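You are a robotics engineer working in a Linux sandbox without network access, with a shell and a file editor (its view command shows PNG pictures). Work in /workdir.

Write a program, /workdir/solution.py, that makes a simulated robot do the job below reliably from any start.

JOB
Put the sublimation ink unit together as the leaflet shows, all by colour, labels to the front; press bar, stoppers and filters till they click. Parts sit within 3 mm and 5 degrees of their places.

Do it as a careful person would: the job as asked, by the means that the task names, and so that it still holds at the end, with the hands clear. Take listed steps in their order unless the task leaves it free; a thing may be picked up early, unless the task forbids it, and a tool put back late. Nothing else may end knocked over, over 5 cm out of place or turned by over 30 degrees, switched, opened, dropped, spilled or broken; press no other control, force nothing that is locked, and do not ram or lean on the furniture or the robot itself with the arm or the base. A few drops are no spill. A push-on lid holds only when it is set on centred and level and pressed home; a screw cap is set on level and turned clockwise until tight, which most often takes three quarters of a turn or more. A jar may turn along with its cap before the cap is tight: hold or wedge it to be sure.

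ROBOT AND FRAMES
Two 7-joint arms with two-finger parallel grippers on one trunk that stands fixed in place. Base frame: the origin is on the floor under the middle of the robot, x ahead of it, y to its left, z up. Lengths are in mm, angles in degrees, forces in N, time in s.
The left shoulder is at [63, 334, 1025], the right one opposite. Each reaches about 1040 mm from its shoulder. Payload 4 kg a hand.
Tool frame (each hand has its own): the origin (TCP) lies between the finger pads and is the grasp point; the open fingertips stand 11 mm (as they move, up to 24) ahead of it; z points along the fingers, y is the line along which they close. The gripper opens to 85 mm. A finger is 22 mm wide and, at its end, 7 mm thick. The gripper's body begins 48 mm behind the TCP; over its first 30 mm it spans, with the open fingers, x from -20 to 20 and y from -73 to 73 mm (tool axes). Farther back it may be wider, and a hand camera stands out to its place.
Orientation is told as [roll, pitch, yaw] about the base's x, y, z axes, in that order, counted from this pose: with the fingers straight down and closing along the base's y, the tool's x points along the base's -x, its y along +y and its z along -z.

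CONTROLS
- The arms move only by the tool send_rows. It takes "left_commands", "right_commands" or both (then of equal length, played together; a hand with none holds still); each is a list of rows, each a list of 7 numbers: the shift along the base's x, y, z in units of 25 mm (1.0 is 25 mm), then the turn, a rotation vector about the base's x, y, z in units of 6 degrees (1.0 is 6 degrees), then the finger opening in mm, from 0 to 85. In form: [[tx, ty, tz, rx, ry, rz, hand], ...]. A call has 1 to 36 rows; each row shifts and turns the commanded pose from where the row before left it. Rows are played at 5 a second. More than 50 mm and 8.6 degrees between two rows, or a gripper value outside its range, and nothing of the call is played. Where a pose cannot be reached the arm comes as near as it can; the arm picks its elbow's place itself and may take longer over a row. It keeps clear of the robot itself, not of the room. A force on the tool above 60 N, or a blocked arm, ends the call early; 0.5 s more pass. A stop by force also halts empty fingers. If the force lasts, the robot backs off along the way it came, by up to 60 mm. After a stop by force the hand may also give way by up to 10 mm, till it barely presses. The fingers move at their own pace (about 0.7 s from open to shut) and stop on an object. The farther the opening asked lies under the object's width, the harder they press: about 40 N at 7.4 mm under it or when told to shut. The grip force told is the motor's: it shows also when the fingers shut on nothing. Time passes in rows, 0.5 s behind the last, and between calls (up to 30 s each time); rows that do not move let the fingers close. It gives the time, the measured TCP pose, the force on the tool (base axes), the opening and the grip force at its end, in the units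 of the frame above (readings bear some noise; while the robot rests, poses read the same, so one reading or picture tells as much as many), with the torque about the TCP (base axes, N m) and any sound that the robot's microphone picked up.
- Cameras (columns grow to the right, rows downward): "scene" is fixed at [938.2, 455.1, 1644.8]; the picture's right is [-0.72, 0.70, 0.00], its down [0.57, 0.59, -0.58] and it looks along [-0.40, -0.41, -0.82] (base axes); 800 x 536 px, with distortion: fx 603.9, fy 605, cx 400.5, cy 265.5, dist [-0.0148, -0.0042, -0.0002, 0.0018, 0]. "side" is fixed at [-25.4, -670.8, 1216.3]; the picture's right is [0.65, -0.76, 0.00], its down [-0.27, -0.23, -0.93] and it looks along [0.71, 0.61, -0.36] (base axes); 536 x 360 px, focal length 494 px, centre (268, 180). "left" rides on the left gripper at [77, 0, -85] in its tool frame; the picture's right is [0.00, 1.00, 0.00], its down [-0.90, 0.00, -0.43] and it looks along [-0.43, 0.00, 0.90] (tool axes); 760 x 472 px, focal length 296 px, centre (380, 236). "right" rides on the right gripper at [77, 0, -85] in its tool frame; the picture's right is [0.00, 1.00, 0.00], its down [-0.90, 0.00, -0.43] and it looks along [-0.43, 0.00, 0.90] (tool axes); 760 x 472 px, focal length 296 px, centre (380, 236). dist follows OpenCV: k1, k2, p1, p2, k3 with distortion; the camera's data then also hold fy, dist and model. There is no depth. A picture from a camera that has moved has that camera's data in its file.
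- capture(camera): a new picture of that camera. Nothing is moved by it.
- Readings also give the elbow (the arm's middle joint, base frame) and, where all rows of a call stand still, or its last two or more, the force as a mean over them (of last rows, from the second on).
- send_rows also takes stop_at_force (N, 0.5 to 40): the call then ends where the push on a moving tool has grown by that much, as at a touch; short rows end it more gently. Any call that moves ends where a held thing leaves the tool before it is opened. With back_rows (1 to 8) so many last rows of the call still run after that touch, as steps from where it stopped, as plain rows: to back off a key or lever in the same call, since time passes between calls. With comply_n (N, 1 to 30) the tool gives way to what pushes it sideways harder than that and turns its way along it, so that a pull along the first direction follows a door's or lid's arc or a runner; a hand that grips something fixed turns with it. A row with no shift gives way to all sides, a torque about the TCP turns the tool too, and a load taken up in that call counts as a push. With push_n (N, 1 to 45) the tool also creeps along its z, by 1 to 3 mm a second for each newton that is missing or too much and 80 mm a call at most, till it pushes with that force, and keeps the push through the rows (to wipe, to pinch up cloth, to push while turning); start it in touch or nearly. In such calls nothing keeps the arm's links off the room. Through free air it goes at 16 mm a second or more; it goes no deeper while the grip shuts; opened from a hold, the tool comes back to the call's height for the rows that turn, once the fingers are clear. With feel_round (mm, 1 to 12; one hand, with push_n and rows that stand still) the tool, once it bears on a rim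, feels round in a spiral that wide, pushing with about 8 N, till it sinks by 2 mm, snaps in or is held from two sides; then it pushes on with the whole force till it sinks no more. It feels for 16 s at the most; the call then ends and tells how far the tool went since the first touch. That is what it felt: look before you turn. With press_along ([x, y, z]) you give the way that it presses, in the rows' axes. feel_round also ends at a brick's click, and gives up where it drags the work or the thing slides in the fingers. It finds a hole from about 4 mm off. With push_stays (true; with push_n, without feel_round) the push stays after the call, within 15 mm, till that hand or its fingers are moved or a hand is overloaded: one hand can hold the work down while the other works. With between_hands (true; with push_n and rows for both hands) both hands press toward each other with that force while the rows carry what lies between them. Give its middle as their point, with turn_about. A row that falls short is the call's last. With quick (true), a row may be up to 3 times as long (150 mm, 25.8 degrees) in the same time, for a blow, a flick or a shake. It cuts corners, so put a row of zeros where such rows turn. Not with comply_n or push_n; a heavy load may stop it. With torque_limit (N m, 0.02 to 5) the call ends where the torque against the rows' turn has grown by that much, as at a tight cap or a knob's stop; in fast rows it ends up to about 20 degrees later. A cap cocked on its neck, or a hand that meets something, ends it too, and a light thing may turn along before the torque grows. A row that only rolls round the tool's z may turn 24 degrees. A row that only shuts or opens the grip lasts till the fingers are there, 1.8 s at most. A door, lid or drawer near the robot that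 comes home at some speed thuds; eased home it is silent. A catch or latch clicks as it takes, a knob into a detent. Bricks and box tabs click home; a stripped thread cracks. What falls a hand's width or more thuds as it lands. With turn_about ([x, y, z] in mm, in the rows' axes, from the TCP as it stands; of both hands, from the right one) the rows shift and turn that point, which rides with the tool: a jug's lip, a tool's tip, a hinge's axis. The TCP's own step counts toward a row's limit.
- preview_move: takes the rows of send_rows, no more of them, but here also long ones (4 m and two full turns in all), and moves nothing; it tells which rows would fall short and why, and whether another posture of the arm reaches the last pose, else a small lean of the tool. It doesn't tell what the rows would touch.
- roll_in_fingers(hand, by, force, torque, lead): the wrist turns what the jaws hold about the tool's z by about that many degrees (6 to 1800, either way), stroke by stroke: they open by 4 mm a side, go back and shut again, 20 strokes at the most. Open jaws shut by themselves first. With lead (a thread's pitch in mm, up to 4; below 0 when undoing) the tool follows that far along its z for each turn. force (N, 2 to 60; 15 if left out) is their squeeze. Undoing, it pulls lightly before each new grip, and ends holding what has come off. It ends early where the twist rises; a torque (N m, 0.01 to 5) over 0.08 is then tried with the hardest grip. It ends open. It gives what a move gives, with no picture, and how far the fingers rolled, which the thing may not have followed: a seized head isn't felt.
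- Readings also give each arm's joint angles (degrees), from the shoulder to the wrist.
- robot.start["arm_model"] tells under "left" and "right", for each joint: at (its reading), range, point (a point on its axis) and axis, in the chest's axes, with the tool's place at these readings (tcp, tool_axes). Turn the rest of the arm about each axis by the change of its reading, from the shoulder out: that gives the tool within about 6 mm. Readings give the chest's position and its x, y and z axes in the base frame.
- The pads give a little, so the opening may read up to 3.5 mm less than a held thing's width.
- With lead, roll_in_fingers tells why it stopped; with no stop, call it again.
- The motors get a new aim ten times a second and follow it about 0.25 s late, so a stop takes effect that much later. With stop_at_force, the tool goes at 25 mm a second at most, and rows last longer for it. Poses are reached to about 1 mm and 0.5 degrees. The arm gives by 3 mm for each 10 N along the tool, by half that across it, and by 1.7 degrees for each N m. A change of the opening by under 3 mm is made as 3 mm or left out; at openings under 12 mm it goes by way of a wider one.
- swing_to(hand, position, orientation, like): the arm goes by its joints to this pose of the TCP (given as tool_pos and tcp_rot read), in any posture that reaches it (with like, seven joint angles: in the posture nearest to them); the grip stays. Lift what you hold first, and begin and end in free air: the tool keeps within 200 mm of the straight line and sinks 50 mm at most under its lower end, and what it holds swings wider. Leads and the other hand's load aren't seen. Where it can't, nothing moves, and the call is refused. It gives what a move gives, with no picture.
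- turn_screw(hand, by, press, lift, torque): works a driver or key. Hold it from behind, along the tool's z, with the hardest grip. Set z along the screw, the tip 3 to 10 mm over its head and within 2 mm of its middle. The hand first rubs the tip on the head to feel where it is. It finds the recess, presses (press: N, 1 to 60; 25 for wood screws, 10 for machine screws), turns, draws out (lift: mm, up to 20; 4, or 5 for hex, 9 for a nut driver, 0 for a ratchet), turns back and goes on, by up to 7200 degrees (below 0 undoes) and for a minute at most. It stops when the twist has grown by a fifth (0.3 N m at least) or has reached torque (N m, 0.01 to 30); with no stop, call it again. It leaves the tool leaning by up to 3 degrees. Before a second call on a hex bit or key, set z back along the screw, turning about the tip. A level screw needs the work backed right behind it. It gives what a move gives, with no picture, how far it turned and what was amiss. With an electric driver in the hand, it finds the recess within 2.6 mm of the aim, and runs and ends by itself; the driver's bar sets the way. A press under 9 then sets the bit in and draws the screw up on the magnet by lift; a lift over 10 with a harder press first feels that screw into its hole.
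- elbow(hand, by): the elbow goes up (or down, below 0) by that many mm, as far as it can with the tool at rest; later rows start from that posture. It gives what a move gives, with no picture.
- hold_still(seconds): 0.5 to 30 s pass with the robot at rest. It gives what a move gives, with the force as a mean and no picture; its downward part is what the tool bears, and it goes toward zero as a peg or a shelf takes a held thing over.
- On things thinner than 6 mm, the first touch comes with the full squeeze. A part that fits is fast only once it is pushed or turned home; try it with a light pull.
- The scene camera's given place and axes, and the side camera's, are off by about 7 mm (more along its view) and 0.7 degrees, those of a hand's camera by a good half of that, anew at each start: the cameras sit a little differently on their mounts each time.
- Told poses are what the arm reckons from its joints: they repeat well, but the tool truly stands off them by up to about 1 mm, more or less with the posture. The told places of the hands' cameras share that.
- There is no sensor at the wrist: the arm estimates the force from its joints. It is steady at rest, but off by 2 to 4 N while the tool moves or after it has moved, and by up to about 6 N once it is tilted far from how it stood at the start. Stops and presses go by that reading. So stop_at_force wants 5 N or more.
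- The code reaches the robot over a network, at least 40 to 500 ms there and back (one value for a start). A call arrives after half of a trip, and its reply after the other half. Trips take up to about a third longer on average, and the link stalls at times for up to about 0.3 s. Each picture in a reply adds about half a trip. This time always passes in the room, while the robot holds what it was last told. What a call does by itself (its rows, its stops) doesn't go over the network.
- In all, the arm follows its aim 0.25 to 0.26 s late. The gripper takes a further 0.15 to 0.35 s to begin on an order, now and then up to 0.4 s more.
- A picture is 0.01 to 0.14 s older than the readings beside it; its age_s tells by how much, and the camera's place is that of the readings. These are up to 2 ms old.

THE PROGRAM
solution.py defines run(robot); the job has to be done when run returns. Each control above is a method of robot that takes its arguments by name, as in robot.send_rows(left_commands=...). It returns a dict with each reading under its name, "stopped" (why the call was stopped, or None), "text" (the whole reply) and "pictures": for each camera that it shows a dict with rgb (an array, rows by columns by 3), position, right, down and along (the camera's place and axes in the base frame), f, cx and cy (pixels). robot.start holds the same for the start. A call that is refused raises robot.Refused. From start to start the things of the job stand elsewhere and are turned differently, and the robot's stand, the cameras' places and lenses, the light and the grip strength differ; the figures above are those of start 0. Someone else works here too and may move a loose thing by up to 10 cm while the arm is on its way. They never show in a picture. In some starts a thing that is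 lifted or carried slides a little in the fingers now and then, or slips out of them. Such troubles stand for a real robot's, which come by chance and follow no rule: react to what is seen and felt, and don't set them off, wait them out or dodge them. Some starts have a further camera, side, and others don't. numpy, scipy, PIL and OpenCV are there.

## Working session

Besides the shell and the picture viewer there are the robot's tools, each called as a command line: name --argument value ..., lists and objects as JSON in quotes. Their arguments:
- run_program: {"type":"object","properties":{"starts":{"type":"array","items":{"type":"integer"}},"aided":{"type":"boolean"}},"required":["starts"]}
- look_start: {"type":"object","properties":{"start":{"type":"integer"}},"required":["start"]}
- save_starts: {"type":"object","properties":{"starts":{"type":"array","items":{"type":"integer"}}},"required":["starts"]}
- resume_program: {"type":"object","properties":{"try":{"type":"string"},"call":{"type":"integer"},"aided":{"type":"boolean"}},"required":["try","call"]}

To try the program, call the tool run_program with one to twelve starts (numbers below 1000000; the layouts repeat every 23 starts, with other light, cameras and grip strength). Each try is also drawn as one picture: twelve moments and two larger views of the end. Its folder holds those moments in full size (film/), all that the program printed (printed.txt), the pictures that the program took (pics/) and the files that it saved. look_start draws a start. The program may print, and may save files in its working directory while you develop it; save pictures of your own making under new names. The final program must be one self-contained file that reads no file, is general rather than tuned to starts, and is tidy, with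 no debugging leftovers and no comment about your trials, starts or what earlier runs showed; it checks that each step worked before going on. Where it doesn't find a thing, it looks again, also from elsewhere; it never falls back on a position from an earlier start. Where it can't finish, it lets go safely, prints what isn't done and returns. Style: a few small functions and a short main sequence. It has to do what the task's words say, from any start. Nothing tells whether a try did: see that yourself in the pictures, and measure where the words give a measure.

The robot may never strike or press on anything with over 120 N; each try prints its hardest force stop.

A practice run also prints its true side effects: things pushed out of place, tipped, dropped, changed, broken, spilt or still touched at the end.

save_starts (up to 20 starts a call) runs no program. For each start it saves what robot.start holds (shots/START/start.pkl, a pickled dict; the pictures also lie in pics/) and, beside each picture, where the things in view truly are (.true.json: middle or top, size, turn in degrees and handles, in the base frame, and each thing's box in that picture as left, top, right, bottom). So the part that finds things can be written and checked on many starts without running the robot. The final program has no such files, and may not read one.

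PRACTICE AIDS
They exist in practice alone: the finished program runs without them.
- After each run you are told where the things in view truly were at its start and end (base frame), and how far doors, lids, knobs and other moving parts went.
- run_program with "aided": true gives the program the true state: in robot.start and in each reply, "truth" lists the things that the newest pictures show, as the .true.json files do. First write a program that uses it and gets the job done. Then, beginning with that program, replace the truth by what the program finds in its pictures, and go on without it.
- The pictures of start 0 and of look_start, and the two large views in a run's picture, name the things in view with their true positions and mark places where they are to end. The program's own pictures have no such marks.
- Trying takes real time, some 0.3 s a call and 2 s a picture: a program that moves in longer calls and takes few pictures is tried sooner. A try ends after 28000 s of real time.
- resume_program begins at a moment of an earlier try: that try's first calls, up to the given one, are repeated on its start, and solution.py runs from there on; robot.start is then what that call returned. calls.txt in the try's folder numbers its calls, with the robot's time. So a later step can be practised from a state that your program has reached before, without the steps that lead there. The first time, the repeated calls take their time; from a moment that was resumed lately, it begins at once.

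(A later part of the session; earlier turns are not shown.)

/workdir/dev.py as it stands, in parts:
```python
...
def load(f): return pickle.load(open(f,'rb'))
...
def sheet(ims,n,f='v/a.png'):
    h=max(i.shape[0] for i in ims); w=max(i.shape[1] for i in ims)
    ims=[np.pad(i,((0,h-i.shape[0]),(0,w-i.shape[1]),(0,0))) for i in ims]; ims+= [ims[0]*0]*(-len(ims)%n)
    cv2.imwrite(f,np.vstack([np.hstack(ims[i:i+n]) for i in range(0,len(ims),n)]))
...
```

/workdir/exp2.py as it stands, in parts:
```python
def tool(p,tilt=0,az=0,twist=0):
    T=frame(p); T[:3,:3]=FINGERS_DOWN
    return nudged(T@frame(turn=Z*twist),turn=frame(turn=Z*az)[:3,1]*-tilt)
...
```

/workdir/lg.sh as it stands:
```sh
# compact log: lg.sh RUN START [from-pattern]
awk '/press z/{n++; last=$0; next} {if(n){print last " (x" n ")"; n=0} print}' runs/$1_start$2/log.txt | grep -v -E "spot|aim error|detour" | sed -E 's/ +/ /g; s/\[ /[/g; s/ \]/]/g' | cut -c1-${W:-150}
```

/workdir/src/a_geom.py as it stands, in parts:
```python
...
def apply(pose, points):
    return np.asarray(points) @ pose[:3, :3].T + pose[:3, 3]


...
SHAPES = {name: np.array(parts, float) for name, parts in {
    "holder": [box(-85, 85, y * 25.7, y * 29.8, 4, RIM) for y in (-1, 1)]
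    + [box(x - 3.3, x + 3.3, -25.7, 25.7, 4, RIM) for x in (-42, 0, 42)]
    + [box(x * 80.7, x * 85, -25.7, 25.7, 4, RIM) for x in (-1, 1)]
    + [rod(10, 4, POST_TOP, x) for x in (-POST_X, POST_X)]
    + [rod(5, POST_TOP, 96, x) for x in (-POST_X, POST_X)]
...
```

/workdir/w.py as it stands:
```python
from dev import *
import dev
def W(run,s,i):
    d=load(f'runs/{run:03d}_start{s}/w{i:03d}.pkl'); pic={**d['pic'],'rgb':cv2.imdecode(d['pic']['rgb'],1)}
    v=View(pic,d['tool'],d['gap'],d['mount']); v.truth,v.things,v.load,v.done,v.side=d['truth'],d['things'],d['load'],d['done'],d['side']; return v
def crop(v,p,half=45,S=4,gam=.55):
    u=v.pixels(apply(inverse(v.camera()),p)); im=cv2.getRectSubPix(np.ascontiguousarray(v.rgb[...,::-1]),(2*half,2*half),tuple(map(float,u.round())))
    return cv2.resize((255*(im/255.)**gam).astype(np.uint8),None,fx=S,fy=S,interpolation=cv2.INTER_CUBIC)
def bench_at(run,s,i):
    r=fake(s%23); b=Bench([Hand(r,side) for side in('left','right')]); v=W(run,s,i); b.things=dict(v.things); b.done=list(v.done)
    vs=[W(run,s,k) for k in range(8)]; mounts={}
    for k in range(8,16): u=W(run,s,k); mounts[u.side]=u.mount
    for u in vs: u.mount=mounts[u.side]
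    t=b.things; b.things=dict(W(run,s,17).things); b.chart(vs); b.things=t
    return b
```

run_program --starts '[116,118,123,127,131,133]' --aided true

```text
start 116: the program ran to its end; ended at 2132 s after 1076 calls; force stops 0; side effects: none; picture: runs/020_start116/film.png
truly, at the start (base frame, mm): ink tank holder middle [691.0, 38.0, 808.0], turned -90.0 degrees; cyan ink tank middle [585.0, 225.0, 804.0], turned -86.0 degrees; magenta ink tank middle [738.0, 364.0, 804.0], turned -138.0 degrees; yellow ink tank middle [742.0, 257.0, 804.0], turned -81.0 degrees; black ink tank middle [595.0, 327.0, 804.0], turned 96.0 degrees; retaining bar middle [575.0, 108.0, 779.0], turned -62.0 degrees; cyan fill stopper middle [715.0, -152.0, 767.0], turned -28.0 degrees; magenta fill stopper middle [579.0, -20.0, 775.0], turned -89.0 degrees; yellow fill stopper middle [532.0, -167.0, 767.0], turned 11.0 degrees; black fill stopper middle [673.0, -150.0, 767.0], turned 40.0 degrees; cyan air filter middle [519.0, -68.0, 768.0], turned 50.0 degrees; magenta air filter middle [752.0, -84.0, 768.0], turned 117.0 degrees; yellow air filter middle [521.0, -17.0, 768.0], turned -72.0 degrees; black air filter middle [623.0, -103.0, 780.0], turned -89.0 degrees; plug block middle [601.0, -83.0, 766.0], turned -89.0 degrees; leaflet middle [693.0, -435.0, 893.0], turned -104.0 degrees
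truly, at the end (base frame, mm): ink tank holder middle [691.0, 38.0, 808.0], turned -90.0 degrees; cyan ink tank middle [690.0, 134.0, 811.0], turned -90.0 degrees; magenta ink tank middle [691.0, 91.0, 811.0], turned -90.0 degrees; yellow ink tank middle [690.0, 49.0, 811.0], turned -90.0 degrees; black ink tank middle [691.0, 8.0, 811.0], turned -90.0 degrees; retaining bar middle [690.0, 70.0, 866.0], turned -90.0 degrees; cyan fill stopper middle [674.0, 134.0, 858.0], turned 170.0 degrees; magenta fill stopper middle [675.0, 91.0, 858.0], turned 171.0 degrees; yellow fill stopper middle [674.0, 49.0, 858.0], turned -128.0 degrees; black fill stopper middle [675.0, 8.0, 858.0], turned 152.0 degrees; cyan air filter middle [519.0, -68.0, 768.0], turned 50.0 degrees; magenta air filter middle [707.0, 91.0, 863.0], turned -32.0 degrees; yellow air filter middle [646.0, -4.0, 769.0], turned -170.0 degrees; black air filter middle [622.0, -104.0, 780.0], turned -89.0 degrees; window sash middle [342.0, 593.0, 1545.0], turned to 0.0 degrees (shut 0.0, open 80.0)
truly, parts that move: sticky roll turns from 0 (shut) to 360 (open) degrees: 0 at the start, 0 to 0 on the way, 0 at the end; window sash turns from 0 (shut) to 80 (open) degrees: 0 at the start, 0 to 0 on the way, 0 at the end
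yellow filter: it slipped out of the fingers
yellow filter: the yellow filter was not found
yellow filter: it slipped out of the fingers
yellow filter: no way to take it to its place was found
yellow filter: no way to take it to its place was found
yellow filter: no way to take it to its place was found
yellow filter: no way to take it to its place was found
yellow filter: no way to take it to its place was found
Not done: yellow filter, cyan filter, black filter

start 118: the program crashed; ended at 1575 s after 951 calls; force stops 0; side effects: none; picture: runs/020_start118/film.png
truly, at the start (base frame, mm): ink tank holder middle [783.0, 89.0, 808.0], turned 91.0 degrees; cyan ink tank middle [584.0, 73.0, 804.0], turned 52.0 degrees; magenta ink tank middle [605.0, 437.0, 804.0], turned 119.0 degrees; yellow ink tank middle [698.0, 245.0, 804.0], turned -76.0 degrees; black ink tank middle [806.0, 339.0, 804.0], turned 24.0 degrees; retaining bar middle [568.0, 251.0, 766.0], turned -89.0 degrees; cyan fill stopper middle [724.0, -78.0, 767.0], turned -75.0 degrees; magenta fill stopper middle [645.0, 222.0, 767.0], turned 76.0 degrees; yellow fill stopper middle [691.0, 177.0, 767.0], turned -19.0 degrees; black fill stopper middle [670.0, 131.0, 767.0], turned -91.0 degrees; cyan air filter middle [562.0, -56.0, 768.0], turned 172.0 degrees; magenta air filter middle [704.0, -6.0, 768.0], turned 161.0 degrees; yellow air filter middle [697.0, 80.0, 768.0], turned -111.0 degrees; black air filter middle [627.0, 168.0, 768.0], turned -167.0 degrees; plug block middle [630.0, -55.0, 766.0], turned -90.0 degrees
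truly, at the end (base frame, mm): ink tank holder middle [783.0, 89.0, 808.0], turned 91.0 degrees; cyan ink tank middle [786.0, -5.0, 811.0], turned 91.0 degrees; magenta ink tank middle [785.0, 35.0, 811.0], turned 91.0 degrees; yellow ink tank middle [784.0, 78.0, 811.0], turned 91.0 degrees; black ink tank middle [784.0, 120.0, 811.0], turned 91.0 degrees; retaining bar middle [785.0, 57.0, 866.0], turned 91.0 degrees; cyan fill stopper middle [802.0, -5.0, 858.0], turned -171.0 degrees; magenta fill stopper middle [801.0, 36.0, 858.0], turned 161.0 degrees; yellow fill stopper middle [800.0, 78.0, 858.0], turned 92.0 degrees; black fill stopper middle [800.0, 121.0, 858.0], turned -148.0 degrees; cyan air filter middle [770.0, -6.0, 863.0], turned 156.0 degrees; magenta air filter middle [769.0, 35.0, 863.0], turned -80.0 degrees; yellow air filter middle [768.0, 78.0, 863.0], turned -179.0 degrees; black air filter middle [777.0, 121.0, 863.0], turned -180.0 degrees; plug block middle [631.0, -55.0, 766.0], turned -91.0 degrees; flower transfer middle [920.0, 270.0, 760.0], its own corners [[865.0, 314.0, 760.0], [876.0, 215.0, 760.0], [975.0, 226.0, 760.0], [964.0, 325.0, 760.0]], 100% lying open
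truly, parts that move: sticky roll turns from 0 (shut) to 360 (open) degrees: 0 at the start, 0 to 0 on the way, 0 at the end
magenta filter: it slipped out of the fingers
black filter: it is not in its place
black filter: the black filter was not found
Traceback (most recent call last):
  File "solution.py", line 1473, in run
    assemble(bench)
    ~~~~~~~~^^^^^^^
  File "solution.py", line 1449, in assemble
    if not persist(install, bench, name, True, tries=8):
           ~~~~~~~^^^^^^^^^^^^^^^^^^^^^^^^^^^^^^^^^^^^^
  File "solution.py", line 1436, in persist
    step(bench, *arguments, troubles)
    ~~~~^^^^^^^^^^^^^^^^^^^^^^^^^^^^^
  File "solution.py", line 1416, in install
    inspect(bench, name)
    ~~~~~~~^^^^^^^^^^^^^
  File "solution.py", line 1201, in inspect
    for place, reach in haunts(bench, name):
                        ~~~~~~^^^^^^^^^^^^^
  File "solution.py", line 1191, in haunts
    leads = [bench.things[name]] * (name in bench.things)
             ~~~~~~~~~~~~^^^^^^
KeyError: ('filter', 'black')

start 123: the program ran to its end; ended at 1562 s after 992 calls; force stops 0; side effects: none; picture: runs/020_start123/film.png
truly, at the start (base frame, mm): ink tank holder middle [691.0, 88.0, 808.0], turned -90.0 degrees; cyan ink tank middle [595.0, 237.0, 804.0], turned 166.0 degrees; magenta ink tank middle [778.0, 297.0, 804.0], turned -47.0 degrees; yellow ink tank middle [663.0, 277.0, 804.0], turned 35.0 degrees; black ink tank middle [555.0, 313.0, 804.0], turned -36.0 degrees; retaining bar middle [507.0, 145.0, 765.0], turned -77.0 degrees; cyan fill stopper middle [734.0, -72.0, 767.0], turned -5.0 degrees; magenta fill stopper middle [519.0, -105.0, 767.0], turned 76.0 degrees; yellow fill stopper middle [516.0, -18.0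, 767.0], turned -154.0 degrees; black fill stopper middle [754.0, 171.0, 767.0], turned -9.0 degrees; cyan air filter middle [519.0, -176.0, 768.0], turned 8.0 degrees; magenta air filter middle [601.0, -118.0, 780.0], turned -90.0 degrees; yellow air filter middle [743.0, -125.0, 768.0], turned -92.0 degrees; black air filter middle [669.0, -99.0, 768.0], turned 110.0 degrees; plug block middle [580.0, -55.0, 766.0], turned -90.0 degrees; leaflet middle [693.0, -385.0, 893.0], turned -104.0 degrees
truly, at the end (base frame, mm): ink tank holder middle [691.0, 88.0, 808.0], turned -90.0 degrees; cyan ink tank middle [690.0, 183.0, 811.0], turned -90.0 degrees; magenta ink tank middle [691.0, 141.0, 811.0], turned -90.0 degrees; yellow ink tank middle [691.0, 99.0, 811.0], turned -90.0 degrees; black ink tank middle [691.0, 56.0, 811.0], turned -90.0 degrees; retaining bar middle [690.0, 120.0, 866.0], turned 90.0 degrees; cyan fill stopper middle [674.0, 183.0, 858.0], turned -180.0 degrees; magenta fill stopper middle [675.0, 141.0, 858.0], turned 178.0 degrees; yellow fill stopper middle [675.0, 99.0, 858.0], turned -152.0 degrees; black fill stopper middle [675.0, 56.0, 858.0], turned -161.0 degrees; cyan air filter middle [706.0, 183.0, 863.0], turned 178.0 degrees; magenta air filter middle [707.0, 141.0, 863.0], turned 170.0 degrees; yellow air filter middle [707.0, 99.0, 863.0], turned -171.0 degrees; black air filter middle [707.0, 56.0, 863.0], turned 168.0 degrees
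truly, parts that move: sticky roll turns from 0 (shut) to 360 (open) degrees: 0 at the start, 0 to 0 on the way, 0 at the end
black stopper: the black tank is not where it was
black filter: the black tank is not where it was
The unit is assembled.

start 127: the program ran to its end; ended at 1246 s after 738 calls; force stops 0; side effects: none; picture: runs/020_start127/film.png
truly, at the start (base frame, mm): ink tank holder middle [703.0, 42.0, 808.0], turned -90.0 degrees; cyan ink tank middle [573.0, 245.0, 804.0], turned -110.0 degrees; magenta ink tank middle [695.0, 306.0, 804.0], turned 87.0 degrees; yellow ink tank middle [717.0, 235.0, 804.0], turned 164.0 degrees; black ink tank middle [635.0, 394.0, 804.0], turned 110.0 degrees; retaining bar middle [575.0, 108.0, 779.0], turned -62.0 degrees; cyan fill stopper middle [559.0, -126.0, 775.0], turned -90.0 degrees; magenta fill stopper middle [753.0, -120.0, 767.0], turned 136.0 degrees; yellow fill stopper middle [512.0, -107.0, 767.0], turned 108.0 degrees; black fill stopper middle [512.0, -72.0, 767.0], turned -122.0 degrees; cyan air filter middle [515.0, -36.0, 768.0], turned -111.0 degrees; magenta air filter middle [705.0, -136.0, 768.0], turned 38.0 degrees; yellow air filter middle [601.0, -42.0, 780.0], turned -90.0 degrees; black air filter middle [601.0, -126.0, 780.0], turned -90.0 degrees; plug block middle [580.0, -105.0, 766.0], turned -90.0 degrees; leaflet middle [693.0, -435.0, 893.0], turned -104.0 degrees
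truly, at the end (base frame, mm): ink tank holder middle [703.0, 42.0, 808.0], turned -90.0 degrees; cyan ink tank middle [703.0, 137.0, 811.0], turned -90.0 degrees; magenta ink tank middle [702.0, 96.0, 811.0], turned -90.0 degrees; yellow ink tank middle [703.0, 54.0, 811.0], turned -90.0 degrees; black ink tank middle [703.0, 11.0, 811.0], turned -89.0 degrees; retaining bar middle [702.0, 74.0, 866.0], turned -90.0 degrees; cyan fill stopper middle [687.0, 137.0, 858.0], turned -59.0 degrees; magenta fill stopper middle [686.0, 96.0, 858.0], turned 145.0 degrees; yellow fill stopper middle [687.0, 54.0, 858.0], turned -176.0 degrees; black fill stopper middle [687.0, 11.0, 858.0], turned 170.0 degrees; cyan air filter middle [719.0, 137.0, 863.0], turned 180.0 degrees; magenta air filter middle [718.0, 96.0, 863.0], turned 101.0 degrees; yellow air filter middle [719.0, 54.0, 863.0], turned -49.0 degrees; black air filter middle [719.0, 12.0, 863.0], turned 170.0 degrees; window sash middle [342.0, 593.0, 1545.0], turned to 0.0 degrees (shut 0.0, open 80.0)
truly, parts that move: window sash turns from 0 (shut) to 80 (open) degrees: 0 at the start, 0 to 0 on the way, 0 at the end; sticky roll turns from 0 (shut) to 360 (open) degrees: 0 at the start, 0 to 0 on the way, 0 at the end
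black stopper: the black stopper is not where it was
The unit is assembled.

start 131: the program ran to its end; ended at 1550 s after 922 calls; force stops 0; side effects: none; picture: runs/020_start131/film.png
truly, at the start (base frame, mm): ink tank holder middle [691.0, 38.0, 808.0], turned -90.0 degrees; cyan ink tank middle [549.0, 253.0, 804.0], turned 30.0 degrees; magenta ink tank middle [782.0, 143.0, 804.0], turned -62.0 degrees; yellow ink tank middle [715.0, 241.0, 804.0], turned -111.0 degrees; black ink tank middle [644.0, 342.0, 804.0], turned 172.0 degrees; retaining bar middle [529.0, 105.0, 766.0], turned -113.0 degrees; cyan fill stopper middle [525.0, -107.0, 767.0], turned 92.0 degrees; magenta fill stopper middle [559.0, -42.0, 775.0], turned -90.0 degrees; yellow fill stopper middle [615.0, 96.0, 767.0], turned 89.0 degrees; black fill stopper middle [559.0, -84.0, 775.0], turned -90.0 degrees; cyan air filter middle [734.0, -135.0, 768.0], turned 77.0 degrees; magenta air filter middle [517.0, -178.0, 768.0], turned 141.0 degrees; yellow air filter middle [753.0, 26.0, 768.0], turned 146.0 degrees; black air filter middle [682.0, -146.0, 768.0], turned 38.0 degrees; plug block middle [580.0, -105.0, 766.0], turned -90.0 degrees; leaflet middle [693.0, -435.0, 893.0], turned -104.0 degrees
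truly, at the end (base frame, mm): ink tank holder middle [691.0, 38.0, 808.0], turned -90.0 degrees; cyan ink tank middle [691.0, 133.0, 811.0], turned -90.0 degrees; magenta ink tank middle [691.0, 90.0, 811.0], turned -90.0 degrees; yellow ink tank middle [691.0, 48.0, 811.0], turned -90.0 degrees; black ink tank middle [691.0, 6.0, 811.0], turned -90.0 degrees; retaining bar middle [690.0, 70.0, 866.0], turned 90.0 degrees; cyan fill stopper middle [675.0, 133.0, 858.0], turned 149.0 degrees; magenta fill stopper middle [675.0, 90.0, 858.0], turned -89.0 degrees; yellow fill stopper middle [675.0, 48.0, 858.0], turned -169.0 degrees; black fill stopper middle [675.0, 6.0, 858.0], turned -83.0 degrees; cyan air filter middle [707.0, 133.0, 863.0], turned 61.0 degrees; magenta air filter middle [707.0, 90.0, 863.0], turned 28.0 degrees; yellow air filter middle [707.0, 48.0, 863.0], turned 129.0 degrees; black air filter middle [707.0, 6.0, 863.0], turned 172.0 degrees
truly, parts that move: sticky roll turns from 0 (shut) to 360 (open) degrees: 0 at the start, 0 to 0 on the way, 0 at the end
black filter: it has shifted in the fingers
The unit is assembled.

start 133: the program crashed; ended at 2225 s after 1523 calls; force stops 0; side effects: none; picture: runs/020_start133/film.png
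truly, at the start (base frame, mm): ink tank holder middle [691.0, 38.0, 808.0], turned -90.0 degrees; cyan ink tank middle [553.0, 244.0, 804.0], turned -88.0 degrees; magenta ink tank middle [649.0, 402.0, 804.0], turned -108.0 degrees; yellow ink tank middle [695.0, 235.0, 804.0], turned -84.0 degrees; black ink tank middle [782.0, 172.0, 804.0], turned -37.0 degrees; retaining bar middle [575.0, 108.0, 779.0], turned -62.0 degrees; cyan fill stopper middle [518.0, -151.0, 767.0], turned 89.0 degrees; magenta fill stopper middle [702.0, -181.0, 767.0], turned 9.0 degrees; yellow fill stopper middle [745.0, -148.0, 767.0], turned 124.0 degrees; black fill stopper middle [512.0, -14.0, 767.0], turned 24.0 degrees; cyan air filter middle [609.0, -72.0, 780.0], turned -95.0 degrees; magenta air filter middle [602.0, -156.0, 780.0], turned -95.0 degrees; yellow air filter middle [752.0, -28.0, 768.0], turned 163.0 degrees; black air filter middle [660.0, -151.0, 768.0], turned 119.0 degrees; plug block middle [586.0, -91.0, 766.0], turned -95.0 degrees; leaflet middle [693.0, -435.0, 893.0], turned -104.0 degrees
truly, at the end (base frame, mm): ink tank holder middle [691.0, 38.0, 808.0], turned -90.0 degrees; cyan ink tank middle [691.0, 133.0, 811.0], turned -90.0 degrees; magenta ink tank middle [691.0, 91.0, 811.0], turned -90.0 degrees; yellow ink tank middle [691.0, 49.0, 811.0], turned -90.0 degrees; black ink tank middle [689.0, 6.0, 811.0], turned -90.0 degrees; retaining bar middle [690.0, 70.0, 866.0], turned -90.0 degrees; cyan fill stopper middle [675.0, 133.0, 858.0], turned 150.0 degrees; magenta fill stopper middle [675.0, 92.0, 858.0], turned 102.0 degrees; yellow fill stopper middle [675.0, 49.0, 858.0], turned -178.0 degrees; black fill stopper middle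 [673.0, 6.0, 858.0], turned -151.0 degrees; cyan air filter middle [707.0, 133.0, 863.0], turned -45.0 degrees; magenta air filter middle [707.0, 91.0, 863.0], turned 43.0 degrees; yellow air filter middle [707.0, 49.0, 863.0], turned -83.0 degrees; black air filter middle [711.0, 6.0, 864.0], turned 167.0 degrees; flower transfer middle [870.0, 220.0, 760.0], its own corners [[815.0, 264.0, 760.0], [826.0, 165.0, 760.0], [925.0, 175.0, 760.0], [915.0, 275.0, 760.0]], 100% lying open; blank photo plate middle [900.0, 370.0, 761.0], turned -87.0 degrees
truly, parts that move: window sash turns from 0 (shut) to 80 (open) degrees: 0 at the start, 0 to 0 on the way, 0 at the end; sticky roll turns from 0 (shut) to 360 (open) degrees: 0 at the start, 0 to 0 on the way, 0 at the end
magenta stopper: the fingers did not close on it
yellow filter: it slipped out of the fingers
black filter: it is not in its place
black filter: no way to take it to its place was found
black filter: the black filter was not found
black filter: the black filter was not found
black filter: the black filter was not found
black filter: the black filter was not found
Traceback (most recent call last):
  File "solution.py", line 1473, in run
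    assemble(bench)
    ~~~~~~~~^^^^^^^
  File "solution.py", line 1449, in assemble
    if not persist(install, bench, name, True, tries=8):
           ~~~~~~~^^^^^^^^^^^^^^^^^^^^^^^^^^^^^^^^^^^^^
  File "solution.py", line 1436, in persist
    step(bench, *arguments, troubles)
    ~~~~^^^^^^^^^^^^^^^^^^^^^^^^^^^^^
  File "solution.py", line 1416, in install
    inspect(bench, name)
    ~~~~~~~^^^^^^^^^^^^^
  File "solution.py", line 1201, in inspect
    for place, reach in haunts(bench, name):
                        ~~~~~~^^^^^^^^^^^^^
  File "solution.py", line 1191, in haunts
    leads = [bench.things[name]] * (name in bench.things)
             ~~~~~~~~~~~~^^^^^^
KeyError: ('filter', 'black')
```

```bash
cd /workdir; for s in 118 133; do echo == $s; W=140 sh lg.sh 020 $s | awk '/black filter plan/{p=1} p' | head -40; done
```

```text
== 118
black filter plan left cost 3.6 17 12 lean 90 tilt 0>90 final t 1274
 w105 sighting black filter | 0.52 err [-0.4 -0.3 -0.1] 0.9 moved [0.1 -0.1 -0.6] 0.7
 w106 hold black filter | 0.49 err [0.4 -0. -1.5] 0.5 moved [-0.4 -1. -0.8] 0.5
 w106 sighting black tank | 0.46 err [-0.5 -1.2 -0.7] 1.1 moved [-1.1 -1.8 -0.7] 2.4
 w107 hold black filter | 0.44 err [0.3 -0.8 -1.8] 0.4 moved [-0.1 0.7 -0.3] 0.6
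 w107 sighting black tank | 0.54 err [-2.9 -0.7 0.6] 0.5 moved [-2.4 0.5 0.6] 0.6
 sunk to 4.7 [3.9 -0.6 -1.2]
 press z -8.1 aim -25.0 [10. -1.3 16.3] None (x10)
 w108 sighting black filter | 0.13 err [-6.6 -0.2 0.2] 44.0 moved [5.2 0.6 0.2] 0.0
 w111 sighting black filter | 0.33 err [-9.7 -1.3 -0.1] 44.0 moved [2.2 -0.5 -0.1] 0.0
 w111 sighting black filter | 0.22 err [-15.6 -8.7 -0.1] 44.0 moved [-3.7 -7.9 -0.1] 0.0
 w111 sighting black filter | 0.18 err [-7.4 3. -0.8] 44.0 moved [4.5 3.9 -0.8] 0.0
TROUBLE black filter it is not in its place
 w114 inspect black filter | 0.13 err [97. 71.1 -94.5] 81.6 | 0.09 (161 87) | 0.06 (173 86)
 w117 inspect black filter | 0.09 err [33.6 102.5 -93.9] 69.7 | 0.08 (129 69) | 0.06 (127 89)
 w120 inspect black filter | 0.09 err [-125.9 -251.9 -82.5] 88.0 | 0.08 (254 134) | 0.06 (178 85)
 w123 inspect black filter | 0.22 err [0.4 51.5 -54.] 89.0 | 0.10 (104 95) | 0.08 (72 46)
 w126 inspect black filter | 0.15 err [24.9 12.8 -7.5] 47.5 | 0.07 (52 134) | 0.06 (60 134)
TROUBLE black filter the black filter was not found
== 133
black filter plan left cost 11.8 17 12 lean 115 tilt 25>25 [581.6 244.9 768.5] t 1314
 w115 sighting black filter | 0.56 err [-1.6 -0.4 0.2] 0.5 moved [-0.8 -1.6 -0.3] 0.4
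black filter plan right cost 6.8 17 12 lean 65 tilt 25>65 final t 1364
 w116 sighting black filter | 0.59 err [-2.8 2.3 -0.5] 90.3 moved [-0.8 2.3 -1.] 0.3
 w117 hold black filter | 0.64 err [1. 0.7 -2.4] 0.4 moved [-0.7 -0.1 -0.5] 0.8
 w117 sighting black tank | 0.64 err [-0.9 1.7 1.4] 0.3 moved [2.5 3.4 1.4] 4.1
 w118 hold black filter | 0.57 err [1.3 0.6 -2.8] 0.9 moved [0. -0.2 0.1] 0.1
 w118 sighting black tank | 0.47 err [-1.3 1.6 1.] 0.4 moved [-0.4 -0.1 1.] 0.1
 sunk to 3.1 [-1.2 -0.5 6.3]
 press z -8.6 aim -24.1 [5.4 0. 15.2] None (x8)
 w119 sighting black filter | 0.36 err [1.5 1.6 -1.] 29.0 moved [7.8 0.1 0.] 0.0
 w122 sighting black filter | 0.29 err [1.1 0.7 -1.5] 29.0 moved [7.4 -0.9 -0.5] 0.0
 w122 sighting black filter | 0.33 err [0.3 -0.7 1.3] 29.0 moved [6.6 -2.2 2.3] 0.0
 w122 sighting black filter | 0.30 err [1. -1.4 -1.1] 29.0 moved [7.3 -2.9 -0.1] 0.0
TROUBLE black filter it is not in its place
 w125 inspect black filter | 0.11 err [105.5 54.3 -95.5] 90.3 | 0.09 (110 66) | 0.08 (114 62)
 w128 inspect black filter | 0.29 err [8.9 156.4 -95.5] 61.9 | 0.20 (185 118) | 0.09 (100 101)
TROUBLE black filter no way to take it to its place was found
 w147 inspect black filter | 0.14 err [197.6 125.4 -94.9] 33.5 | 0.12 (240 34) | 0.10 (282 39)
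 w150 inspect black filter | 0.08 err [-53.1 -35.9 -95.5] 118.9 | 0.08 (113 113) | 0.06 (111 66)
 w153 inspect black filter | 0.08 err [235.5 194.3 -95.5] 98.3 | 0.06 (262 93) | 0.06 (257 105)
 w156 inspect black filter | 0.17 err [-46.6 -31.1 -83.5] 64.1 | 0.14 (106 119) | 0.09 (106 62)
 w159 inspect black filter | 0.16 err [-60.2 -39.8 -55.] 118.3 | 0.10 (106 78) | 0.09 (85 117)
 w162 inspect black filter | 0.13 err [-4.3 -16.7 -8.5] 97.9 | 0.11 (78 118) | 0.11 (98 118)
TROUBLE black filter the black filter was not found
 w165 inspect black filter | 0.14 err [197.4 124.8 -94.9] 33.4 | 0.14 (240 33) | 0.06 (184 118)
 w168 inspect black filter | 0.15 err [7.5 156.7 -95.5] 61.5 | 0.10 (184 119) | 0.07 (203 95)
 w171 inspect black filter | 0.10 err [-55.3 -34.2 -83.5] 117.3 | 0.08 (194 119) | 0.07 (107 62)
 w174 inspect black filter | 0.10 err [-61.7 -42. -55.] 117.9 | 0.07 (87 96) | 0.07 (115 82)
 w177 inspect black filter | 0.22 err [0.2 138.9 -8.5] 64.0 | 0.11 (95 119) | 0.08 (96 114)
TROUBLE black filter the black filter was not found
 w196 inspect black filter | 0.13 err [195.5 125. -94.9] 33.0 | 0.09 (242 33) | 0.06 (184 119)
 w198 inspect black filter | 0.12 err [163.2 413.8 -94.9] 72.8 | 0.10 (458 78) | 0.09 (377 82)
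 w201 inspect black filter | 0.10 err [-62.2 -431.2 -94.9] 89.8 | 0.08 (437 84) | 0.06 (459 118)
 w204 inspect black filter | 0.14 err [-55.2 -32.4 -83.5] 117.8 | 0.08 (107 62) | 0.06 (132 97)
 w207 inspect black filter | 0.09 err [-55.3 -35.7 -55.] 116.3 | 0.08 (92 118) | 0.08 (110 86)
 w210 inspect black filter | 0.21 err [-1.7 140.7 -8.5] 65.5 | 0.12 (109 118) | 0.09 (96 119)
TROUBLE black filter the black filter was not found
 w213 inspect black filter | 0.13 err [195.5 125.5 -94.9] 33.0 | 0.09 (243 33) | 0.06 (183 119)
 w216 inspect black filter | 0.09 err [6.8 160.3 -95.5] 63.0 | 0.08 (185 116) | 0.06 (191 92)
```

```bash
cd /workdir && for s in 116 118 123 127 131 133; do echo == $s; grep -E "plan|TROUBLE|felt|push|REFUSED" runs/020_start$s/log.txt | sed -E 's/ +/ /g; s/\[ /[/g; s/ plan//; s/ cost//' | grep -v "tank .*final" | cut -c1-100; done
```

```text
== 116
 felt to 0.8 [-0.6 0.2] stopped in row 2 (left hand): it sank and bears again, or is held from two s
bar left 1.8 22 12 lean 0 tilt 0>0 final t 473
magenta stopper left 4.7 14 12 lean 0 tilt 0>0 final t 551
yellow stopper left 3.8 14 12 lean 27 tilt 63>27 final t 644
cyan stopper right 5.0 14 12 lean 90 tilt 0>90 final t 747
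black stopper right 7.8 14 6 lean 90 tilt 0>90 final t 830
magenta filter right 20.1 17 12 lean 80 tilt 14>10 [594.7 126.9 768.5] t 920
 REFUSED it found no way there; nothing moved [13.1 63.8 -0.8 19.3 -11.6 89.5 -75.7] [29.6 59.2 -0.4
magenta filter right 11.1 17 12 lean 27 tilt 63>27 [624.5 -144.9 767.5] t 971
magenta filter left 4.5 17 12 lean 20 tilt 20>20 final t 1030
 REFUSED it found no way there; nothing moved [32.8 63.5 1.3 20.6 -19.5 88. -114.1] [29.9 55.1 0.7 3
 REFUSED it found no way there; nothing moved [27.5 55.4 -6.6 38.3 4.6 75.8 4.4] [26.9 46.6 0. 57.2 
 felt to 1.7 [-0.7 0.1] stopped in row 2 (left hand): it sank and bears again, or is held from two s
yellow filter left 11.2 17 12 lean 27 tilt 63>27 [620.8 -145.1 767.5] t 1138
TROUBLE yellow filter it slipped out of the fingers
TROUBLE yellow filter the yellow filter was not found
yellow filter left 35.6 17 6 lean 100 tilt 14>10 [587.5 143. 768.5] t 1499
yellow filter right 11.0 17 12 lean 27 tilt 63>27 [619.5 -18.9 767.5] t 1544
yellow filter right 4.5 17 12 lean 20 tilt 20>20 final t 1608
TROUBLE yellow filter it slipped out of the fingers
TROUBLE yellow filter no way to take it to its place was found
TROUBLE yellow filter no way to take it to its place was found
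TROUBLE yellow filter no way to take it to its place was found
TROUBLE yellow filter no way to take it to its place was found
TROUBLE yellow filter no way to take it to its place was found
== 118
magenta tank left 9.0 50 12 lean 20 tilt 20>20 [614. 86. 760.] t 255
yellow tank left 8.0 50 12 lean 0 tilt 0>0 [614. 86. 760.] t 333
black tank left 8.3 50 12 lean 20 tilt 20>20 [614. 86. 760.] t 426
bar left 2.5 22 12 lean 80 tilt 19>80 final t 506
magenta stopper right 12.0 14 12 lean 27 tilt 63>27 [608.8 7.4 767.5] t 585
 REFUSED it found no way there; nothing moved [26.7 52.3 -0.7 76.8 89.3 -41.8 -60.6] [33. 50.7 -0.5 
 REFUSED it found no way there; nothing moved [38.3 50.7 10.3 70.8 80.7 -8.5 -29.8] [39.3 49.2 -0.2 
magenta stopper left 5.3 14 12 lean 27 tilt 27>27 final t 647
yellow stopper left 12.8 14 12 lean 80 tilt 14>80 final t 721
cyan stopper right 6.4 14 12 lean 90 tilt 10>90 final t 817
black stopper left 4.2 14 12 lean 80 tilt 10>80 final t 903
magenta filter right 6.0 17 12 lean 90 tilt 10>90 final t 991
TROUBLE magenta filter it slipped out of the fingers
magenta filter right 4.7 17 12 lean 90 tilt 0>90 final t 1029
yellow filter left 5.1 17 12 lean 90 tilt 0>90 final t 1110
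cyan filter right 3.5 17 12 lean 90 tilt 0>90 final t 1189
 felt to -0.8 [2.3 1.1] stopped in row 2 (right hand): it sank and bears again, or is held from two 
black filter left 3.6 17 12 lean 90 tilt 0>90 final t 1274
TROUBLE black filter it is not in its place
TROUBLE black filter the black filter was not found
== 123
cyan stopper right 18.8 20 12 lean 90 tilt 10>10 [601.7 144.1 767. ] t 181
bar right 1.8 22 12 lean 90 tilt 9>90 final t 419
 felt to 0.4 [2.5 0.5] stopped in row 2 (right hand): it sank and bears again, or is held from two s
magenta stopper right 7.2 14 6 lean 27 tilt 63>27 final t 505
yellow stopper left 8.8 14 12 lean 65 tilt 25>65 final t 580
cyan stopper left 3.8 14 12 lean 90 tilt 0>90 final t 651
black stopper left 12.2 14 12 lean 90 tilt 0>0 [653.4 284.6 767. ] t 722
black stopper left 3.7 14 12 lean 90 tilt 0>90 final t 759
TROUBLE black stopper the black tank is not where it was
black stopper left 4.0 14 12 lean 80 tilt 10>80 final t 921
magenta filter left 4.1 17 12 lean 0 tilt 0>0 final t 987
yellow filter right 18.0 17 12 lean 80 tilt 14>10 [581.6 144.9 768.5] t 1056
 REFUSED it found no way there; nothing moved [22.7 62. -0.3 25. 13.6 88.5 63.6] [30.3 57.7 -0.1 33.
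yellow filter left 11.0 17 12 lean 65 tilt 25>65 [602.8 -117.7 767.5] t 1102
yellow filter left 4.5 17 12 lean 20 tilt 20>20 final t 1151
cyan filter right 6.7 17 12 lean 65 tilt 25>65 final t 1210
black filter right 11.2 17 12 lean 100 tilt 10>10 [581.6 115.1 768.5] t 1282
black filter left 6.2 17 12 lean 65 tilt 25>65 final t 1329
TROUBLE black filter the black tank is not where it was
black filter left 6.3 17 12 lean 80 tilt 10>80 final t 1493
== 127
bar right 1.8 22 12 lean 65 tilt 65>65 final t 417
magenta stopper right 5.7 14 12 lean 90 tilt 10>90 final t 496
yellow stopper right 6.0 14 12 lean 90 tilt 0>90 final t 569
cyan stopper left 4.7 14 12 lean 0 tilt 0>0 final t 640
black stopper left 8.2 14 12 lean 35 tilt 55>35 final t 715
TROUBLE black stopper the black stopper is not where it was
black stopper right 8.3 14 12 lean 65 tilt 25>65 final t 770
 push left tilt 12 touch 2.6
magenta filter right 11.4 17 12 lean 65 tilt 25>65 [601.6 -84.1 767.5] t 891
 REFUSED it found no way there; nothing moved [26. 38.8 1.8 86.7 -40.3 10.4 -84.9] [39.6 39.6 0.8 97
 REFUSED it found no way there; nothing moved [60.1 42.8 33.7 98.8 -37.2 -8.7 -65.4] [53.3 40.5 0. 1
magenta filter right 4.5 17 12 lean 20 tilt 20>20 final t 945
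 felt to -2.4 [-4.3 1.4] stopped in row 2 (right hand): it sank and bears again, or is held from two
yellow filter left 4.6 17 12 lean 20 tilt 20>20 final t 1010
cyan filter right 10.1 17 6 lean 65 tilt 25>65 final t 1082
black filter right 4.4 17 12 lean 20 tilt 20>20 final t 1163
== 131
yellow filter left 17.8 17 12 lean 100 tilt 10>10 [591.5 45. 768.5] t 189
bar right 1.8 22 12 lean 90 tilt 9>90 final t 446
magenta stopper left 4.7 14 12 lean 0 tilt 0>0 final t 527
 push left tilt 0 touch 2.0
yellow stopper left 6.3 14 12 lean 90 tilt 10>90 final t 609
cyan stopper left 12.5 20 12 lean 90 tilt 0>10 [576.9 139.4 767. ] t 687
cyan stopper right 3.7 14 12 lean 90 tilt 0>90 final t 733
 REFUSED it found no way there; nothing moved [40.2 65.5 -1.2 16.1 1.1 98.5 67.2] [43.9 62.2 -0.9 22
 REFUSED it found no way there; nothing moved [43. 62.6 -6.6 22. -13.2 57.1 16.6] [47.6 58.9 -0.6 29
 felt to -0.1 [-3. 3.1] stopped in row 2 (right hand): it sank and bears again, or is held from two 
black stopper left 4.8 14 12 lean 0 tilt 0>0 final t 841
magenta filter right 17.4 17 12 lean 80 tilt 10>10 [587.5 143. 768.5] t 914
magenta filter left 11.3 17 12 lean 27 tilt 63>27 [601.3 -83.9 767.5] t 959
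magenta filter left 4.6 17 12 lean 0 tilt 0>0 final t 1009
yellow filter left 11.3 17 12 lean 65 tilt 25>65 [600.3 -126.1 767.5] t 1075
yellow filter left 4.6 17 12 lean 20 tilt 20>20 final t 1119
cyan filter right 10.1 17 12 lean 90 tilt 0>0 [587.5 143. 768.5] t 1176
cyan filter left 4.7 17 12 lean 27 tilt 63>27 final t 1210
black filter right 10.2 17 12 lean 80 tilt 14>80 final t 1286
TROUBLE black filter it has shifted in the fingers
black filter left 5.4 17 12 lean 65 tilt 25>65 final t 1478
== 133
yellow filter left 36.2 17 6 lean 100 tilt 14>10 [603.6 194.9 768.5] t 187
magenta tank left 6.3 50 12 lean 27 tilt 27>27 [570. 258. 760.] t 295
bar right 1.8 22 12 lean 65 tilt 65>65 final t 461
magenta stopper right 12.6 20 12 lean 90 tilt 20>0 [573. 107.8 767. ] t 523
TROUBLE magenta stopper the fingers did not close on it
magenta stopper right 20.9 20 6 lean 90 tilt 0>10 [573. 107.8 767. ] t 568
magenta stopper right 3.7 14 12 lean 90 tilt 0>90 final t 604
yellow stopper right 5.1 14 12 lean 90 tilt 0>90 final t 668
 REFUSED it found no way there; nothing moved [13.8 71.8 -1.3 18.6 1.2 89.6 109.5] [23.8 66.1 -1. 34
 push left tilt 0 touch 2.0
cyan stopper right 6.3 14 6 lean 90 tilt 0>90 final t 782
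 push left tilt 0 touch 1.8
black stopper left 3.8 14 12 lean 90 tilt 0>90 final t 882
magenta filter left 4.5 17 12 lean 20 tilt 20>20 final t 965
 REFUSED it found no way there; nothing moved [34.1 65.3 1.8 18.3 -20.8 91.4 -104.8] [30.7 57.1 0.9 
 REFUSED it found no way there; nothing moved [29.6 57.5 -3.1 34.8 2. 80.3 5.7] [27.4 49. 0. 52.2 17
yellow filter right 11.6 17 12 lean 27 tilt 63>27 [603. -154.7 767.5] t 1042
yellow filter right 4.5 17 12 lean 20 tilt 20>20 final t 1099
TROUBLE yellow filter it slipped out of the fingers
yellow filter left 11.4 17 12 lean 27 tilt 63>27 [600.6 -152. 767.5] t 1142
yellow filter left 4.6 17 12 lean 27 tilt 27>27 final t 1195
cyan filter left 4.2 17 12 lean 0 tilt 0>0 final t 1249
black filter left 11.8 17 12 lean 115 tilt 25>25 [581.6 244.9 768.5] t 1314
black filter right 6.8 17 12 lean 65 tilt 25>65 final t 1364
TROUBLE black filter it is not in its place
TROUBLE black filter no way to take it to its place was found
TROUBLE black filter the black filter was not found
TROUBLE black filter the black filter was not found
TROUBLE black filter the black filter was not found
TROUBLE black filter the black filter was not found
```

```bash
cd /workdir && export OMP_NUM_THREADS=1 OPENBLAS_NUM_THREADS=1 && for a in "118 108" "133 119"; do set -- $a; echo == $1; grep "^w$2 " runs/020_start$1/moves.txt | sed -E 's/ +/ /g; s/\[ /[/g; s/ q \[.*\]//' | cut -c1-130 | head -15; done; cat > k33.py <<'E'
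from w import *
ims=[]
for s,ids in ((118,(106,107,108,109,110)),(133,(117,118,119,120,121))):
    for i in ids:
        v=W(20,s,i); tk=v.things['tank','black']; p=apply(tk,[0,16,95])
        items=[(SHAPES['tank'],tk)]+([(SHAPES['filter'],v.tool@v.load[1])] if v.load else [])
        ims.append(crop(v,p,70 if v.load else 45,2.5 if v.load else 3.9,.8))
sheet(ims,5)
E
python3 k33.py
```

```text
== 118
w108 l t 1310.9 p [748.6 120.2 882.9] aim-p [-0.1 0. 0.3] F [3.7 -0.1 -2.1] gap 16.3 ff 26.0 
w108 l t 1312.3 p [748.9 119.7 877.9] aim-p [0. 0. 0.] F [3.9 -0.6 -1.2] gap 16.3 ff 25.9 {'stopped': "stopped in row 2 (left hand
w108 l t 1313.4 p [748.9 119.6 877.8] aim-p [0. 0.1 -2.4] F [2.5 0. 2.5] gap 16.3 ff 26.2 
w108 l t 1314.5 p [749.1 119.5 877.8] aim-p [-0.2 0.2 -4.9] F [1.6 0.1 4.9] gap 16.3 ff 25.5 
w108 l t 1315.7 p [749.2 119.4 877.6] aim-p [-0.3 0.3 -7.2] F [1.5 0.3 7.6] gap 16.3 ff 25.7 
w108 l t 1316.8 p [749.2 119.3 877.6] aim-p [-0.3 0.4 -9.7] F [0.7 0.3 9.6] gap 16.3 ff 25.8 
w108 l t 1317.9 p [749.2 119.3 877.5] aim-p [-0.3 0.4 -12.1] F [-0.2 0.7 11.6] gap 16.3 ff 26.3 
w108 l t 1319.0 p [750. 119.1 877. ] aim-p [-1.1 0.6 -14.1] F [-0.2 0.6 14.6] gap 16.3 ff 26.5 
w108 l t 1320.1 p [751.2 119.2 876.3] aim-p [-2.3 0.5 -15.9] F [0.8 0.1 15.9] gap 16.3 ff 26.0 
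w108 l t 1321.2 p [751.7 119.3 875.8] aim-p [-2.8 0.4 -17.9] F [2.4 -0.2 17.7] gap 16.3 ff 26.5 
w108 l t 1322.3 p [754.5 119.5 871.7] aim-p [-5.6 0.2 -16.3] F [7.1 -1.4 16.4] gap 16.3 ff 26.2 
w108 l t 1323.5 p [754.7 119.7 869.8] aim-p [-5.8 0. -16.9] F [10. -1.3 16.3] gap 16.3 ff 25.7 
w108 l t 1324.4 p [755.6 119.8 869.6] aim-p [-0.9 -0.1 0.2] F [5.3 -2.4 0.1] gap 16.3 ff 26.2 
w108 l t 1325.3 p [755.7 119.8 869.7] aim-p [-0.1 0. -0.1] F [5.7 -2.4 0.3] gap 16.3 ff 25.9 
w108 l t 1326.8 p [755.3 120. 869.3] aim-p [0.3 -0.2 0.3] F [3.9 -1.5 -0.7] gap 21.1 ff 0.0 
== 133
w119 r t 1405.8 p [686.2 8. 886.1] aim-p [-0.5 -0. -0.4] F [-0.5 -0.6 0.4] gap 16.5 ff 27.6 
w119 r t 1406.8 p [685.9 8.3 878.8] aim-p [-0.2 -0.3 -4.1] F [-1.2 -0.5 6.3] gap 16.5 ff 27.9 
w119 r t 1407.8 p [686.4 8.1 878.9] aim-p [-0.7 -0.1 -6.7] F [-1.2 -0.9 8.6] gap 16.5 ff 27.6 
w119 r t 1408.8 p [686.6 8.2 878.9] aim-p [-0.9 -0.2 -9.2] F [-1.7 -1.6 10.9] gap 16.5 ff 27.9 
w119 r t 1409.7 p [686.9 8.4 878.6] aim-p [-1.2 -0.4 -11.4] F [-3.3 -2.6 14. ] gap 16.5 ff 27.5 
w119 r t 1410.7 p [688. 8.8 877.9] aim-p [-2.3 -0.8 -13.2] F [-2.3 -2.4 15.3] gap 16.5 ff 27.3 
w119 r t 1411.7 p [688.8 8.6 876.9] aim-p [-3.1 -0.6 -14.7] F [-0.8 -1.4 16.3] gap 16.0 ff 28.1 
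w119 r t 1412.6 p [691.1 8.3 874.3] aim-p [-5.4 -0.3 -14.6] F [2.7 -0.8 15.9] gap 16.0 ff 27.1 
w119 r t 1413.6 p [691.7 8.2 873.7] aim-p [-6. -0.2 -16.5] F [4.7 -0.3 16.5] gap 16.0 ff 26.8 
w119 r t 1414.6 p [692.3 8. 870.2] aim-p [-6.6 -0. -15.5] F [5.4 0. 15.2] gap 16.5 ff 26.7 
w119 r t 1415.3 p [692.5 7.8 870. ] aim-p [-0.2 0.2 0.2] F [0.7 -1.3 0.8] gap 16.5 ff 26.7 
w119 r t 1416.1 p [692.5 8. 870.1] aim-p [0. -0.2 -0.1] F [0.2 -1.2 0.5] gap 16.5 ff 27.1 
w119 r t 1417.5 p [692.4 7.9 870.2] aim-p [0.1 -0.1 -0.2] F [-0.9 -1.3 0.2] gap 20.8 ff 0.0 
w119 r t 1418.6 p [692.4 7.8 920. ] aim-p [0.1 0. 0. ] F [-0.4 -0.7 0.4] gap 21.2 ff 0.0 
```

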